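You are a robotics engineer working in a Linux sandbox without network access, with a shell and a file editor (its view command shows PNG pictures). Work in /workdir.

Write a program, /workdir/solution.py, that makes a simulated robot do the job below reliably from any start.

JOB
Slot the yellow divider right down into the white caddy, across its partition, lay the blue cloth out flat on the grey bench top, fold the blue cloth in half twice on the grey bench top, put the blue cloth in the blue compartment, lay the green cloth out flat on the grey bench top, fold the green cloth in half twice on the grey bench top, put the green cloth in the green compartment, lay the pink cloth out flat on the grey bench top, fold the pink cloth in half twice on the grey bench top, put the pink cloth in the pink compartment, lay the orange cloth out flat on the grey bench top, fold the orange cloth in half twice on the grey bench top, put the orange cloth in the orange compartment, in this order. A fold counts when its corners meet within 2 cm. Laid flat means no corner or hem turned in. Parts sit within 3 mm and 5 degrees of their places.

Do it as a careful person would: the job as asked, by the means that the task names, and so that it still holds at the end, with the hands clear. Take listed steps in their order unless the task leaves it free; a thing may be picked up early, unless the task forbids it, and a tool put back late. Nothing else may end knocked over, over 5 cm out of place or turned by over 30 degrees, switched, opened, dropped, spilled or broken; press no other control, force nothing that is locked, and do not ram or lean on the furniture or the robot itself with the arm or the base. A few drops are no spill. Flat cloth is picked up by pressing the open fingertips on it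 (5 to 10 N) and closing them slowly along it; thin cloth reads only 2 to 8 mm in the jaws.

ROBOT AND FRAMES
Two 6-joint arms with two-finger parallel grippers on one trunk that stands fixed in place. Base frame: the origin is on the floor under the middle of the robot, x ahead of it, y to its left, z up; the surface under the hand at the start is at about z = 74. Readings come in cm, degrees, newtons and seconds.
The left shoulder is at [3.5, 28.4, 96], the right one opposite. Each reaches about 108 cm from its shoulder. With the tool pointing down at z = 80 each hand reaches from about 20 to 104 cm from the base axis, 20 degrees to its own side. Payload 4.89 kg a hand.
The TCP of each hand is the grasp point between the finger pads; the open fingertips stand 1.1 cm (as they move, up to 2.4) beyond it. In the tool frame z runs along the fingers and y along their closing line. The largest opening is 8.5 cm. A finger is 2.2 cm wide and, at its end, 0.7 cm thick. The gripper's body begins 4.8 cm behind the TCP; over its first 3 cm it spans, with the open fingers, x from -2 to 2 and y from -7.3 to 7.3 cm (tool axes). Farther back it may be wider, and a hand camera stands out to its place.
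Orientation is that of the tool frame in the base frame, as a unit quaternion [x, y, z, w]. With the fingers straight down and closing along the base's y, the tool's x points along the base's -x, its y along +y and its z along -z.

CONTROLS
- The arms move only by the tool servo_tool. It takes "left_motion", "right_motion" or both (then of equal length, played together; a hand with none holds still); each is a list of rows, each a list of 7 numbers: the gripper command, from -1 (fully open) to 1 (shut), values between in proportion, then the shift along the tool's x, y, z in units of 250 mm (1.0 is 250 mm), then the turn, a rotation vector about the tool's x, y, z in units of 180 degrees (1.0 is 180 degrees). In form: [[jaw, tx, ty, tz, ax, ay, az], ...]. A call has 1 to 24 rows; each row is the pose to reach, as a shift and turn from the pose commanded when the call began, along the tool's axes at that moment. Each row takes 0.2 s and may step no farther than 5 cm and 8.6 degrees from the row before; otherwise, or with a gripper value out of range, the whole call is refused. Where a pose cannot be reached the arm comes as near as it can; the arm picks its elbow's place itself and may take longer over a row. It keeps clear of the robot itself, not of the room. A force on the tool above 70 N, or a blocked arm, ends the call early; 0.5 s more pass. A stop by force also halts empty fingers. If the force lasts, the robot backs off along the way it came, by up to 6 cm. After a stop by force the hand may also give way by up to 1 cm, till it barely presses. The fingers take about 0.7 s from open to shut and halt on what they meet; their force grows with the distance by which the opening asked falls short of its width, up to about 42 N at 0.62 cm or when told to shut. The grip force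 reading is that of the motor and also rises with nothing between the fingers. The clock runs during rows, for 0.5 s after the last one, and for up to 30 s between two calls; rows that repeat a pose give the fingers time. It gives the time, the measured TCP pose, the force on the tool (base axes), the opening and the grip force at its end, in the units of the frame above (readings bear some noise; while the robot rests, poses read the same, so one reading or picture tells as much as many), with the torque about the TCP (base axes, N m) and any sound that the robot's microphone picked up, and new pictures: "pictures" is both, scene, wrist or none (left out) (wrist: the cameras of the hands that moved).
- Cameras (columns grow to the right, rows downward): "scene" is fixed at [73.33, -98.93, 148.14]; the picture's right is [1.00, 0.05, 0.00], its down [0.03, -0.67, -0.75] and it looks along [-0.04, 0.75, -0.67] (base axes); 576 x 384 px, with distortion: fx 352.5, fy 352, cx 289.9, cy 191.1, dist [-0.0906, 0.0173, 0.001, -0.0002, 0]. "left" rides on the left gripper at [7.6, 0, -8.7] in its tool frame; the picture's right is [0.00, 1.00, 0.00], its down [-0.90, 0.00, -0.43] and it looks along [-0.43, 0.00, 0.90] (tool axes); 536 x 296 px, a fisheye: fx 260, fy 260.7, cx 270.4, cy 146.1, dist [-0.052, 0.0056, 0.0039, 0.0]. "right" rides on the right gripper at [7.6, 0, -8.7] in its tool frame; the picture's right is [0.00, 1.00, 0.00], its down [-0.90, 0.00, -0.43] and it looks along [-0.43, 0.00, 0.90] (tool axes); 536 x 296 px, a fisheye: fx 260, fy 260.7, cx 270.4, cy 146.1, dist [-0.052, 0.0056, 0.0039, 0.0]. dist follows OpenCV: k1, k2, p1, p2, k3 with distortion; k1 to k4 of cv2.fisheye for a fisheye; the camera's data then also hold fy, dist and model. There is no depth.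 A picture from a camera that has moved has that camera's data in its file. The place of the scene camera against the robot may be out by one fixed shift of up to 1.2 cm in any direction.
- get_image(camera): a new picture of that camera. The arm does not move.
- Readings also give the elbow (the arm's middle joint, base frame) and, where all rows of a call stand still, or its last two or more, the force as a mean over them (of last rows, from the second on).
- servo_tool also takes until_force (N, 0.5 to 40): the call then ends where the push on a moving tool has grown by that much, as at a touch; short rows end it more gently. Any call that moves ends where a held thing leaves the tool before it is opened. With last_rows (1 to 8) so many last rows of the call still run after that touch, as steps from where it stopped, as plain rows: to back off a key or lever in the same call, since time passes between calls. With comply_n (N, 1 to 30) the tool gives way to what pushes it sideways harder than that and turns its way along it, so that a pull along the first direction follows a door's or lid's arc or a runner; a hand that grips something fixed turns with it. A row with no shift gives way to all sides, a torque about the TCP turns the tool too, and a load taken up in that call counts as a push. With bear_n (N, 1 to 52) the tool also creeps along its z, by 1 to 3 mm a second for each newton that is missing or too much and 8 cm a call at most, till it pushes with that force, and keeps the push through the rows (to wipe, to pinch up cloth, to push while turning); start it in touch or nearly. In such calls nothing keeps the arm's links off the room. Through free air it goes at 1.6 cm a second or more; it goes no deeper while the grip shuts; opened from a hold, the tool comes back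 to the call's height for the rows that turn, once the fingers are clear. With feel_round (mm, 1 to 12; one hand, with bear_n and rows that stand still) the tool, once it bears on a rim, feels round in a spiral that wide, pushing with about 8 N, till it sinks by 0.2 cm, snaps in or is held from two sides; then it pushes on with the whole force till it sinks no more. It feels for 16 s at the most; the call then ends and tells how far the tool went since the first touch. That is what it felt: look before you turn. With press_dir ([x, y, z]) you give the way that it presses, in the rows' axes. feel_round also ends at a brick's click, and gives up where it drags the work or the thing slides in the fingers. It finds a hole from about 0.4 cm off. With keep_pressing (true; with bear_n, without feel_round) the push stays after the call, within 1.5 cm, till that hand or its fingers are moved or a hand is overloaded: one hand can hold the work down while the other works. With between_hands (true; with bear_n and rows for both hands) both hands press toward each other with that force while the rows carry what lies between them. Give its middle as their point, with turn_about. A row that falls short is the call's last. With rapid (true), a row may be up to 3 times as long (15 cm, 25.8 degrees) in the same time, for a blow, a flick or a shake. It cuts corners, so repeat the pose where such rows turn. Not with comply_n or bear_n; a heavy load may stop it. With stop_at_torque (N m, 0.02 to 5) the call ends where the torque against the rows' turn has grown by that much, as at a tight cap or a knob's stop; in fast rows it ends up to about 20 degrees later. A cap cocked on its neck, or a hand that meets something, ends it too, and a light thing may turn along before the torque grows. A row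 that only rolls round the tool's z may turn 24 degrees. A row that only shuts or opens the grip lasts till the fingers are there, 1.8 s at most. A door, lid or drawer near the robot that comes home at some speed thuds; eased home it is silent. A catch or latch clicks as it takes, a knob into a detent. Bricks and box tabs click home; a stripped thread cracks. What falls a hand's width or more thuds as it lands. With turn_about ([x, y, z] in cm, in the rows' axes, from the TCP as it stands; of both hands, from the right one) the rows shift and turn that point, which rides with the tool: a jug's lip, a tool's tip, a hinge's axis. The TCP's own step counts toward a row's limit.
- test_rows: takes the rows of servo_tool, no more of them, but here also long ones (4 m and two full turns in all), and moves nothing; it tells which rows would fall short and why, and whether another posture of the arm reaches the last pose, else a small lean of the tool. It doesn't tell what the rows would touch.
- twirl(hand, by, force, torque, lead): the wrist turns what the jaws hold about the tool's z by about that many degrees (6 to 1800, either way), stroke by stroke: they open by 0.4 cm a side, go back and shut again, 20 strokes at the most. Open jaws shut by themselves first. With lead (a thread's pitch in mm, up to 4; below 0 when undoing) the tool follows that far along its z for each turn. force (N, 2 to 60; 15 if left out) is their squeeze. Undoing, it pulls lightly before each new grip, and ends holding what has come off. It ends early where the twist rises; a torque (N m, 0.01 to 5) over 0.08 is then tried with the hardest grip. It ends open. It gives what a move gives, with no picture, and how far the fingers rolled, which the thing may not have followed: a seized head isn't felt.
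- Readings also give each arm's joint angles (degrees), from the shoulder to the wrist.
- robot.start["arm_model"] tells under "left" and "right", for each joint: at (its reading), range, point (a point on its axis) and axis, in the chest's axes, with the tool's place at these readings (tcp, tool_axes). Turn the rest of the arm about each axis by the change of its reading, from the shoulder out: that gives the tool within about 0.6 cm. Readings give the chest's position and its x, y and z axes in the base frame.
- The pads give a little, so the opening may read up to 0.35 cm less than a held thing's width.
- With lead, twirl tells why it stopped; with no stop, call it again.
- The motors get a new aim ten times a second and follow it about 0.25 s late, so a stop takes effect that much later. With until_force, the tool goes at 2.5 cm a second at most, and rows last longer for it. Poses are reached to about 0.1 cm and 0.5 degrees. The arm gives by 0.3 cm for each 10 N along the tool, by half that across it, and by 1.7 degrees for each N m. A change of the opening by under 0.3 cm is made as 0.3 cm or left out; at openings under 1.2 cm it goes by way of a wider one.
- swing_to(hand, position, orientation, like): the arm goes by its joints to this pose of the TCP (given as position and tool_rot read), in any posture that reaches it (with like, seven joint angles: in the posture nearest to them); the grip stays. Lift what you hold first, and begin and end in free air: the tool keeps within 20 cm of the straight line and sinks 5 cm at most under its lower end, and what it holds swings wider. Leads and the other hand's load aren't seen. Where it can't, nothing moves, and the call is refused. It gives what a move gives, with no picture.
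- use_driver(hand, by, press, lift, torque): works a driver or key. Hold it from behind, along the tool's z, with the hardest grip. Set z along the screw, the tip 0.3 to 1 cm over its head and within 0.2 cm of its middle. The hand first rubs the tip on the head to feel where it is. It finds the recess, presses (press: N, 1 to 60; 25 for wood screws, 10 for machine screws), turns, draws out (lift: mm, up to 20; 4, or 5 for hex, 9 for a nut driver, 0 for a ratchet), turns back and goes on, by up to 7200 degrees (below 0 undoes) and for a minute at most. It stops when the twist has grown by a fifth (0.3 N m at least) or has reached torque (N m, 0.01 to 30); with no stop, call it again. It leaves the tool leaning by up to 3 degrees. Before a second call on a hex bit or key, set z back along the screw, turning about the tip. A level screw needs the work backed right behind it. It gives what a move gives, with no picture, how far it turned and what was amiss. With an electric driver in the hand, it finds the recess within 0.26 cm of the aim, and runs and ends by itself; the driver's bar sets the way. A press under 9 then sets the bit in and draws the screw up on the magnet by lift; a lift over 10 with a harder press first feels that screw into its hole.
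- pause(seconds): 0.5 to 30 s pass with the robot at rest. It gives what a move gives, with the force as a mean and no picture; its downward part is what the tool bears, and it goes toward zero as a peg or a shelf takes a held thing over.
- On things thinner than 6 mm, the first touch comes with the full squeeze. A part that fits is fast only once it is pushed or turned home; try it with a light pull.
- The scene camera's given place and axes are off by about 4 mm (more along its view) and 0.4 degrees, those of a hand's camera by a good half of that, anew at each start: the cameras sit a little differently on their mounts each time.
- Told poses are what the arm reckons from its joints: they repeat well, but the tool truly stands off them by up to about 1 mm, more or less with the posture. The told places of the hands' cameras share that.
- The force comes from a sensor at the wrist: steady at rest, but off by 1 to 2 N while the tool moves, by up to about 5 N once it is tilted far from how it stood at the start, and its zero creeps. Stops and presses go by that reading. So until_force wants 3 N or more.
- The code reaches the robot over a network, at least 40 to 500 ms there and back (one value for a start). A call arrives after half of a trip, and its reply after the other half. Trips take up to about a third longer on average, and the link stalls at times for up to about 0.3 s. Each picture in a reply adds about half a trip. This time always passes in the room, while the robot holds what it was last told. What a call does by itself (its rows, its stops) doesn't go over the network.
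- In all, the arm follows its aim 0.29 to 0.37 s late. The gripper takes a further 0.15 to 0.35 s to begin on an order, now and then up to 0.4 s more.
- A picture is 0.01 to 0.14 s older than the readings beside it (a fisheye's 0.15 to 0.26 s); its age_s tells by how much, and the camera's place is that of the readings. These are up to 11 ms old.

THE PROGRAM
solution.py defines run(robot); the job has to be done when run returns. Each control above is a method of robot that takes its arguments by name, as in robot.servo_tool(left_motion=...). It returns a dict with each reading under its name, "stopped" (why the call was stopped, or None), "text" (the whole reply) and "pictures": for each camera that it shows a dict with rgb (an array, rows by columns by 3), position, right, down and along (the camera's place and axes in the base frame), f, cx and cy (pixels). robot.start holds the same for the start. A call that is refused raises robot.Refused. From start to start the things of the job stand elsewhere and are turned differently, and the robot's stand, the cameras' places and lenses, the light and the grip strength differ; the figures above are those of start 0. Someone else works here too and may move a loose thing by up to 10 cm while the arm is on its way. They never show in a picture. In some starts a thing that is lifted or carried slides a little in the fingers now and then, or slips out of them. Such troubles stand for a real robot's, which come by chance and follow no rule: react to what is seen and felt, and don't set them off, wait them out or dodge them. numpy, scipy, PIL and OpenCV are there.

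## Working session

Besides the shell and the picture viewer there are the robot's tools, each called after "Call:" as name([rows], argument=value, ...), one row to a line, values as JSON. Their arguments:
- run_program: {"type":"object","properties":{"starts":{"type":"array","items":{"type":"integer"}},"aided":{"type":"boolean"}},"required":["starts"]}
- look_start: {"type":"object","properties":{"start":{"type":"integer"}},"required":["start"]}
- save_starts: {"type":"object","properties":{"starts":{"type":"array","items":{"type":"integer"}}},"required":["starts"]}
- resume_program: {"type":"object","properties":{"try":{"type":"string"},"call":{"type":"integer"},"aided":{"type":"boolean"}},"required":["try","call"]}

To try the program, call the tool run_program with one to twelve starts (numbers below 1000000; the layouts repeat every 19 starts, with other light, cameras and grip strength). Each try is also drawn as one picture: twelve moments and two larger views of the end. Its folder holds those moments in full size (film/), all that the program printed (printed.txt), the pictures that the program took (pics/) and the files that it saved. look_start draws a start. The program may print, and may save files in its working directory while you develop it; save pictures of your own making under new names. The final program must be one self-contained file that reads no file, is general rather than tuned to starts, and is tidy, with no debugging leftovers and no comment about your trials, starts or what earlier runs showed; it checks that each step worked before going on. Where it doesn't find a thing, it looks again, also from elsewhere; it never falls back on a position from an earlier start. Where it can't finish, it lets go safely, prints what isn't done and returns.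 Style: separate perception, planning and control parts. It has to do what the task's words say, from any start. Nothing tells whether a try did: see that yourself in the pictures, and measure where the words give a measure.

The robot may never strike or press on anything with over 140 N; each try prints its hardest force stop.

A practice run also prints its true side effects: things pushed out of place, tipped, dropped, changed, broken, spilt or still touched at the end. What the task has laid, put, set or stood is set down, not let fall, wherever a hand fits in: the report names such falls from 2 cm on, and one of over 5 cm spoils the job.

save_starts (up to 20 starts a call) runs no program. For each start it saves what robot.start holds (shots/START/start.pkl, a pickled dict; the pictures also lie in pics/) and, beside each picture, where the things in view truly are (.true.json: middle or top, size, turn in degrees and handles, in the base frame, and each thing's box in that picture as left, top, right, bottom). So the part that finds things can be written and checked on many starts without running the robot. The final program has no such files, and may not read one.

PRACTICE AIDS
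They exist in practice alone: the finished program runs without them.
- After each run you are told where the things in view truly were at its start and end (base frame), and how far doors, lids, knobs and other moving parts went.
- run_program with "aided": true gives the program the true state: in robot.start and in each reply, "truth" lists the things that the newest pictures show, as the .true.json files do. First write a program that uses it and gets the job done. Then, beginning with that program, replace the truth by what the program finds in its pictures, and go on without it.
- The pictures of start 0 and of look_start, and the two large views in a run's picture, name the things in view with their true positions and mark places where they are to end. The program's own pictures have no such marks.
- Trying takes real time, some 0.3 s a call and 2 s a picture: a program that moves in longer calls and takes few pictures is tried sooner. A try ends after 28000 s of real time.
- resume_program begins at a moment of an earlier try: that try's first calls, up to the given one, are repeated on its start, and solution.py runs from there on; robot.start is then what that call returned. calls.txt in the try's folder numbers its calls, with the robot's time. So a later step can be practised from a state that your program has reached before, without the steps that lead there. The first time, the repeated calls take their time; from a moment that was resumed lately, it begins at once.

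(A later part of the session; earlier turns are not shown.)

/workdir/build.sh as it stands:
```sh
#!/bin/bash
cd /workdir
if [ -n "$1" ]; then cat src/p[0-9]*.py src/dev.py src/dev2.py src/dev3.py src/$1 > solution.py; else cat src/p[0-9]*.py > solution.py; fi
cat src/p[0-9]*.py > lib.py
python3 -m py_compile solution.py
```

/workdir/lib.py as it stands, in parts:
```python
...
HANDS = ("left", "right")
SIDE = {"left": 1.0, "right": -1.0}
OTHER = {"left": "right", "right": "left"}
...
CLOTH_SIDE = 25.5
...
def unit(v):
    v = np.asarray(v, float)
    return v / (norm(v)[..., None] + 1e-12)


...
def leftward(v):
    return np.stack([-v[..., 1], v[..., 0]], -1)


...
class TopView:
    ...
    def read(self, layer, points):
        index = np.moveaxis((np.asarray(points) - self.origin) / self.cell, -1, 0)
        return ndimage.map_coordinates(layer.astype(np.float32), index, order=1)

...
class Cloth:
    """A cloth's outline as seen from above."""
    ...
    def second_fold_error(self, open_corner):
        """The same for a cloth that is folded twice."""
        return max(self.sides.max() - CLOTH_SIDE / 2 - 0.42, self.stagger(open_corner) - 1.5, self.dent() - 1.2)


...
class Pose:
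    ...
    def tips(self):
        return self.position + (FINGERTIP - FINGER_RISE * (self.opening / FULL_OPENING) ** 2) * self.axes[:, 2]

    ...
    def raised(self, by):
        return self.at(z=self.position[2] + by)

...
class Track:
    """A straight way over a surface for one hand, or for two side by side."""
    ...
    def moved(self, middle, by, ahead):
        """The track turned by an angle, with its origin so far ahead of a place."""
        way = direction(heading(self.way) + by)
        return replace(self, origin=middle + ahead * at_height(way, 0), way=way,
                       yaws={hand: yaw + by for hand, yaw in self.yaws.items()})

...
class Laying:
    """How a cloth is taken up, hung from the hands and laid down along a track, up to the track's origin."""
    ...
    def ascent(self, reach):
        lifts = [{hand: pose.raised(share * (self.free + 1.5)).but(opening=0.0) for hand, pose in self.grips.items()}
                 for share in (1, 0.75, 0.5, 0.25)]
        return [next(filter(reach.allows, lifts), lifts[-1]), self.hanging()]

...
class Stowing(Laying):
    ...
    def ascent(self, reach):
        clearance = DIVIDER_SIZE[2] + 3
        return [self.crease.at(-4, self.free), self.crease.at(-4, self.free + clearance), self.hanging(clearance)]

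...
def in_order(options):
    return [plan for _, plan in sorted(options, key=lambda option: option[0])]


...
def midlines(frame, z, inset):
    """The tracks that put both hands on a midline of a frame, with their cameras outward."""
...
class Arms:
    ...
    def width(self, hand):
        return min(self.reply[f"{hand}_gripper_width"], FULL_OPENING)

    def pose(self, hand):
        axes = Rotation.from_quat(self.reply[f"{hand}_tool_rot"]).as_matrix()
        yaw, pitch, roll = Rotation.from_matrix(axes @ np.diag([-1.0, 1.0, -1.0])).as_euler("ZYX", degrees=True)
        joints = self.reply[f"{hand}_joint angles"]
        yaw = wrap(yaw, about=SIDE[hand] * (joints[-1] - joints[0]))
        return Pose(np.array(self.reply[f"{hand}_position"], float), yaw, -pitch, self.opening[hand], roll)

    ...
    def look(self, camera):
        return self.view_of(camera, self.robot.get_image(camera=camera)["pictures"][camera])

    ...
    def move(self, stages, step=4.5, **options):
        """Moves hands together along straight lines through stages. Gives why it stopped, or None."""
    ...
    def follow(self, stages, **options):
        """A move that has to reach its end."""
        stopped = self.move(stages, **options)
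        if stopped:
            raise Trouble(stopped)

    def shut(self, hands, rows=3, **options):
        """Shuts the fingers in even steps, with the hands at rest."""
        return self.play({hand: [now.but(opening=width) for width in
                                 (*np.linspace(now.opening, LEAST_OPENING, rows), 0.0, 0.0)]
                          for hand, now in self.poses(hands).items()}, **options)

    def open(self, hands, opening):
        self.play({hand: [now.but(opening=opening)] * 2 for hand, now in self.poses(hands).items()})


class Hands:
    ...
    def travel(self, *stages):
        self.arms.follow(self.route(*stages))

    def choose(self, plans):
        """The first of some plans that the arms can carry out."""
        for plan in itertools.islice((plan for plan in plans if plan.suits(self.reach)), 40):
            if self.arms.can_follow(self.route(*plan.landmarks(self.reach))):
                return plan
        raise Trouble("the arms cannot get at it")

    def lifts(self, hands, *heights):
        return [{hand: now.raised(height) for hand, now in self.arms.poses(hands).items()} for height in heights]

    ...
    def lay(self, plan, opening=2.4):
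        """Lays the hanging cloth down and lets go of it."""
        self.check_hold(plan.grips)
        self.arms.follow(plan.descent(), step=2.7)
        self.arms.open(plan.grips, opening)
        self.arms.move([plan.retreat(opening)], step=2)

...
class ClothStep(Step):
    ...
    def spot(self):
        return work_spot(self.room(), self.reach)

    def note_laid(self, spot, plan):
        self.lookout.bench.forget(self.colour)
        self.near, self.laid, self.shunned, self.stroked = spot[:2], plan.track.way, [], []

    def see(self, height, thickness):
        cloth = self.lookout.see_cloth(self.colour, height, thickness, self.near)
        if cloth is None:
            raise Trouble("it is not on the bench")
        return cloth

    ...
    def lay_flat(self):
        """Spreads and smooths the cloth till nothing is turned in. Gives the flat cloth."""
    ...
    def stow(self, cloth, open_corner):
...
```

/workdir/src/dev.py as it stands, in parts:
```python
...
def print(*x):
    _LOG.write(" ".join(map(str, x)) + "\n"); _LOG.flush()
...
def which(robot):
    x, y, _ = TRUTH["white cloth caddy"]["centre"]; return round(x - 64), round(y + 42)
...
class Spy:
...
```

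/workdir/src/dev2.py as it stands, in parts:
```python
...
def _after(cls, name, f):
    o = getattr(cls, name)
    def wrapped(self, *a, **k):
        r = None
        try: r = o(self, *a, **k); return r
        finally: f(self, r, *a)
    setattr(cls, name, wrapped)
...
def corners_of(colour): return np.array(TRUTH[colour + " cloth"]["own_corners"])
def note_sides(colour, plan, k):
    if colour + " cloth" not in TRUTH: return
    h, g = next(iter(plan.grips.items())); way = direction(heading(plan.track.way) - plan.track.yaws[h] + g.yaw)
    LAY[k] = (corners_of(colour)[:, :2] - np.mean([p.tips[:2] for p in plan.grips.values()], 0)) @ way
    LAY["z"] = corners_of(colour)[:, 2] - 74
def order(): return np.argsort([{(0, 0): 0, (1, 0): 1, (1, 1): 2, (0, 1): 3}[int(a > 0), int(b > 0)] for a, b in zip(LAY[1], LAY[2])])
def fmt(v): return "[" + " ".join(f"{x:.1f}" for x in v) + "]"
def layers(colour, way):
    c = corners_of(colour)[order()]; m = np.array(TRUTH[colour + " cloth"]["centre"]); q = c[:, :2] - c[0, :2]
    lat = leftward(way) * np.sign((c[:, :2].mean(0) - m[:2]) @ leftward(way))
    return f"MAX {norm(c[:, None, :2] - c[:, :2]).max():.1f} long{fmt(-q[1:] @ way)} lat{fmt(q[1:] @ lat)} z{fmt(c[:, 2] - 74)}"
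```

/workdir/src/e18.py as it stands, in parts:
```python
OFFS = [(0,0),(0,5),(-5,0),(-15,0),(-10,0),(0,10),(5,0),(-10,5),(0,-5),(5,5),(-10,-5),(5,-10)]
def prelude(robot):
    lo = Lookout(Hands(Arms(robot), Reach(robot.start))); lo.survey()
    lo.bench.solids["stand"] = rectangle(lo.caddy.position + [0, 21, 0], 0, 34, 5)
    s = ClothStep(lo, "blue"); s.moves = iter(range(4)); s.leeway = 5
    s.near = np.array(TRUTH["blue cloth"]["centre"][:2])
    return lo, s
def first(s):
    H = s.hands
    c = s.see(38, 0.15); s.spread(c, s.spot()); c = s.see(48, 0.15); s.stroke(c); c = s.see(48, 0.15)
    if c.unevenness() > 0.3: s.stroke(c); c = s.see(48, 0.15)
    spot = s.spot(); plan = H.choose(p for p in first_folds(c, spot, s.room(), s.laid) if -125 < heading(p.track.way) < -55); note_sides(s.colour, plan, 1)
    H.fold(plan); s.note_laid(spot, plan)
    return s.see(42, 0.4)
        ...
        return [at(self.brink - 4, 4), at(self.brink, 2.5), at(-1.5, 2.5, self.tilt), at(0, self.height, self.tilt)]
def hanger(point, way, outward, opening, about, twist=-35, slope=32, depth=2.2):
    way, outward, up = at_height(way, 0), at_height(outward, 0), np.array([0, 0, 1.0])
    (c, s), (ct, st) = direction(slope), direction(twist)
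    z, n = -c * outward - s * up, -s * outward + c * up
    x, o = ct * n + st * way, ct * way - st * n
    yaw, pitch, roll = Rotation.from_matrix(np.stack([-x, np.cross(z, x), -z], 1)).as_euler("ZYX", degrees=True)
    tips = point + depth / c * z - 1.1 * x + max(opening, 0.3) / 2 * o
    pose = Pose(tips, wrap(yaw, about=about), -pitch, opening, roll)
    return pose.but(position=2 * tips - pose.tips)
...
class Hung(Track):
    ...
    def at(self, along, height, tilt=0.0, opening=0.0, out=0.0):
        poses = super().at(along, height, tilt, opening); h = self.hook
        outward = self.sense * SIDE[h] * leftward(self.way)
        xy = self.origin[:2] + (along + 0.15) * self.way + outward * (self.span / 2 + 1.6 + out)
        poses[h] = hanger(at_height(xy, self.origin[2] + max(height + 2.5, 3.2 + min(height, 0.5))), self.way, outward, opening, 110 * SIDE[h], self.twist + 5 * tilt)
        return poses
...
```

View /workdir/v/a.png

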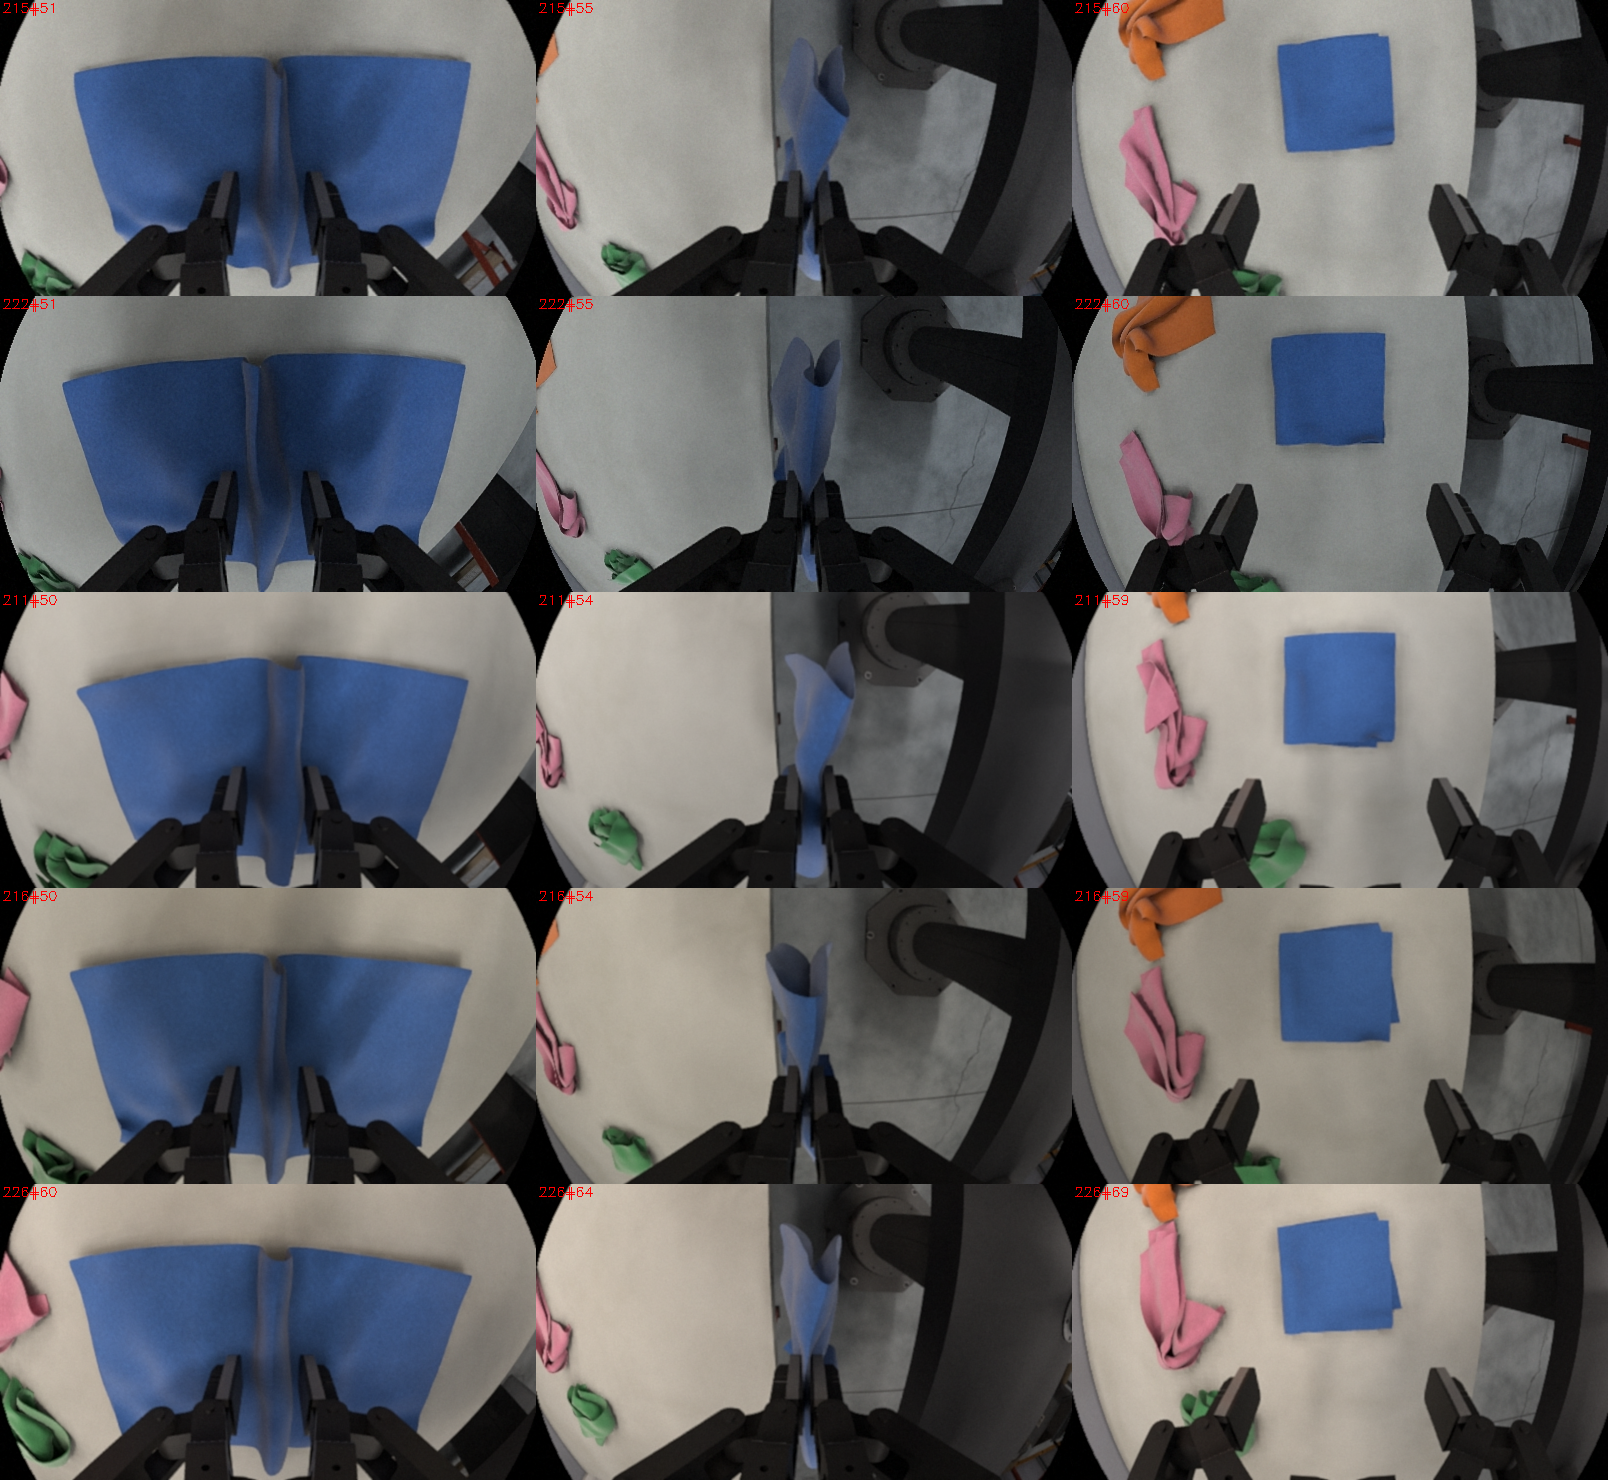

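```bash
cd /workdir
python3 - <<'E'
s=open('src/e18.py').read()
head=s[:s.index('def hanger(')]
a=head.index("    c = s.see(38"); b=head.index("    spot = s.spot(); plan")
head=head[:a]+"    c = s.lay_flat()\n"+head[b:]
head=head.replace("iter(range(4))","iter(range(6))")
body='''_un = Cloth.unevenness
Cloth.unevenness = lambda self: _un(self) - 0.3 * (_un(self) > 0)
def trial(robot):
    lo, s = prelude(robot); H, A = s.hands, s.arms
    v = VARS[OFFS.index(which(robot)) % len(VARS)]; print("VAR", v); edge = 43 + which(robot)[0]
    doubled = first(s); spot = s.spot(); options = []; free = 10.3
    for (line, swing), splay in itertools.product(midlines(doubled.frame, spot[2], v.get("inset", 1.6)), (6, 9, 12, 16, 20)):
        if line.span < CLOTH_SIDE / 2 and line.sense == 1:
            line = replace(line, splay=splay)
            track = line.moved(spot, -swing, free + 0.7 - CLOTH_SIDE / 4)
            options.append((5 * splay + abs(swing), (line, Laying(line.at(0, 0.3, 0, v["w"]), track, free, 8, 0, 0.7))))
    options = in_order(options)
    plan = H.choose(p for _, p in options); line = next(l for l, p in options if p is plan); note_sides("blue", plan, 2)
    ch = max(HANDS, key=lambda h: plan.grips[h].xy @ s.laid); oh = OTHER[ch]; hist = []
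    side_b = -plan.track.sense * SIDE[oh] * leftward(plan.track.way)
    note = lambda tag: hist.append((tag + "/".join(f"{A.width(h):.2f}" for h in (oh, ch) if A.width(h) < 2)).replace("0.", ".") + (fmt(abs((corners_of("blue")[order(), :2] - line.origin[:2]) @ line.way)) if tag != "h" else ""))
    poses = plan.grips
    H.travel(*({hand: pose.raised(height) for hand, pose in poses.items()} for height in (0.9, 0.4, 0.18)))
    A.shut(poses, rows=int(1.4 * v["w"] + 0.6), bear_n=7); A.look(oh); n = _N[0]; note("p"); A.move(H.lifts(poses, 0.25, 0.3, 0.35, 0.5)); A.open(poses, 2.4)
    if "mid" in v:
        A.look(oh); A.move(H.lifts(poses, 4))
        one = lambda t: Track(t.origin, t.way, {ch: t.yaws[ch]})
        plan = replace(plan, grips=one(line).at(0, 0.3, 0, v["mid"]), track=one(plan.track))
        H.travel(*({ch: plan.grips[ch].raised(h)} for h in (4, 0.9, 0.4, 0.18))); eye = ch
    else:
        plan = replace(plan, grips=line.at(0, 0.3, 0, v["two"])); eye = oh
        A.follow([{k: p.raised(h) for k, p in plan.grips.items()} for h in (0.6, 0.6, 0.4, 0.18)]); A.look(oh)
    A.shut(plan.grips, rows=5, bear_n=6); A.look(eye); note("q"); A.move(H.lifts(plan.grips, 0.25, 0.3, 0.35, 0.5, 3))
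    A.follow(plan.ascent(s.reach), step=2.7); A.look(eye); note("h")
    hang = A.pose(ch).tips[2] - corners_of("blue")[order(), 2]
    H.lay(plan)
    open_corner = -unit(side_b + plan.track.way); s.note_laid(spot, plan)
    cloth = s.see(30, 0.7); e = cloth.second_fold_error(open_corner)
    print("\\nRES", *v.items(), n, *hist, "hang", fmt(hang), "\\nRES    ", layers("blue", s.laid), f"E{e:.1f}", "top", round(TRUTH["blue cloth"]["top_z"] - 74, 1))
    ways = []; _after(Hands, "lay", lambda self, r, p, *a: ways.append(p.track.way))
    ws = []; _after(Hands, "clamp", lambda self, r, c: ws.append([self.arms.width(h) for h in c.yaws]))
    s.stow(cloth, open_corner)
    print("\\nRES    stow", ws, layers("blue", ways[-1]))
def run(robot):
    try: trial(Spy(robot))
    except Stop: print("VAR STOP")
    except Exception: print("RES", _tb.format_exc()[-130:].replace("\\n", " "))
VARS = [dict(w=5.3, mid=3.4), dict(w=3.0, mid=3.6), dict(w=4.2, mid=3.4), dict(w=3.0, two=3.0)]
'''
open('src/e19.py','w').write(head+body)
E
./build.sh e19.py; for l in 0 1 3; do python3 mock.py $l >/dev/null 2>&1; echo L$l $(grep -E "^(VAR|RES)" /tmp/mock/log.txt | cut -c1-150); done
```

```text
L0 VAR {'w': 5.3, 'mid': 3.4} RES ('w', 5.3) ('mid', 3.4) 49 p.40/.40[12.6 12.6 12.6 12.6] q.40[12.6 12.6 12.6 12.6] h.40 hang [12.7 12.7 12.7 12.7] RES MAX 17.9 long[12.7 12.7 -0.0] lat[-0.0 -12.6 -12.6] z[0.1 0.1 0.1 0.1] E-0.7 top 1 RES stow [[0.4]] MAX 18.0 long[12.7 12.7 0.0] lat[-0.0 12.7 12.7] z[0.1 0.1 0.1 0.1]
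L1 VAR {'w': 3.0, 'mid': 3.6} RES ('w', 3.0) ('mid', 3.6) 42 p.40/.40[12.6 12.6 12.6 12.7] q.40[12.6 12.6 12.6 12.7] h.40 hang [12.7 12.7 12.7 12.7] RES MAX 18.0 long[-12.7 -12.7 -0.0] lat[-0.1 -12.8 -12.7] z[0.1 0.1 0.1 0.1] E-0.7 top 1 RES stow [[0.4]] MAX 18.0 long[-12.7 -12.7 0.0] lat[0.0 12.7 12.7] z[0.1 0.1 0.1 0.1]
L3 VAR {'w': 3.0, 'two': 3.0} RES ('w', 3.0) ('two', 3.0) 46 p.40/.40[12.6 12.7 12.6 12.6] q.40/.40[12.6 12.7 12.6 12.6] h.40/.40 hang [12.9 12.9 12.9 12.9] RES MAX 18.0 long[-12.7 -12.7 0.0] lat[-0.1 12.6 12.7] z[0.1 0.1 0.1 0.1] E-0.7 top 1 RES stow [[0.4]] MAX 18.0 long[-12.7 -12.7 0.0] lat[0.0 12.7 12.7] z[0.1 0.1 0.1 0.1]
```

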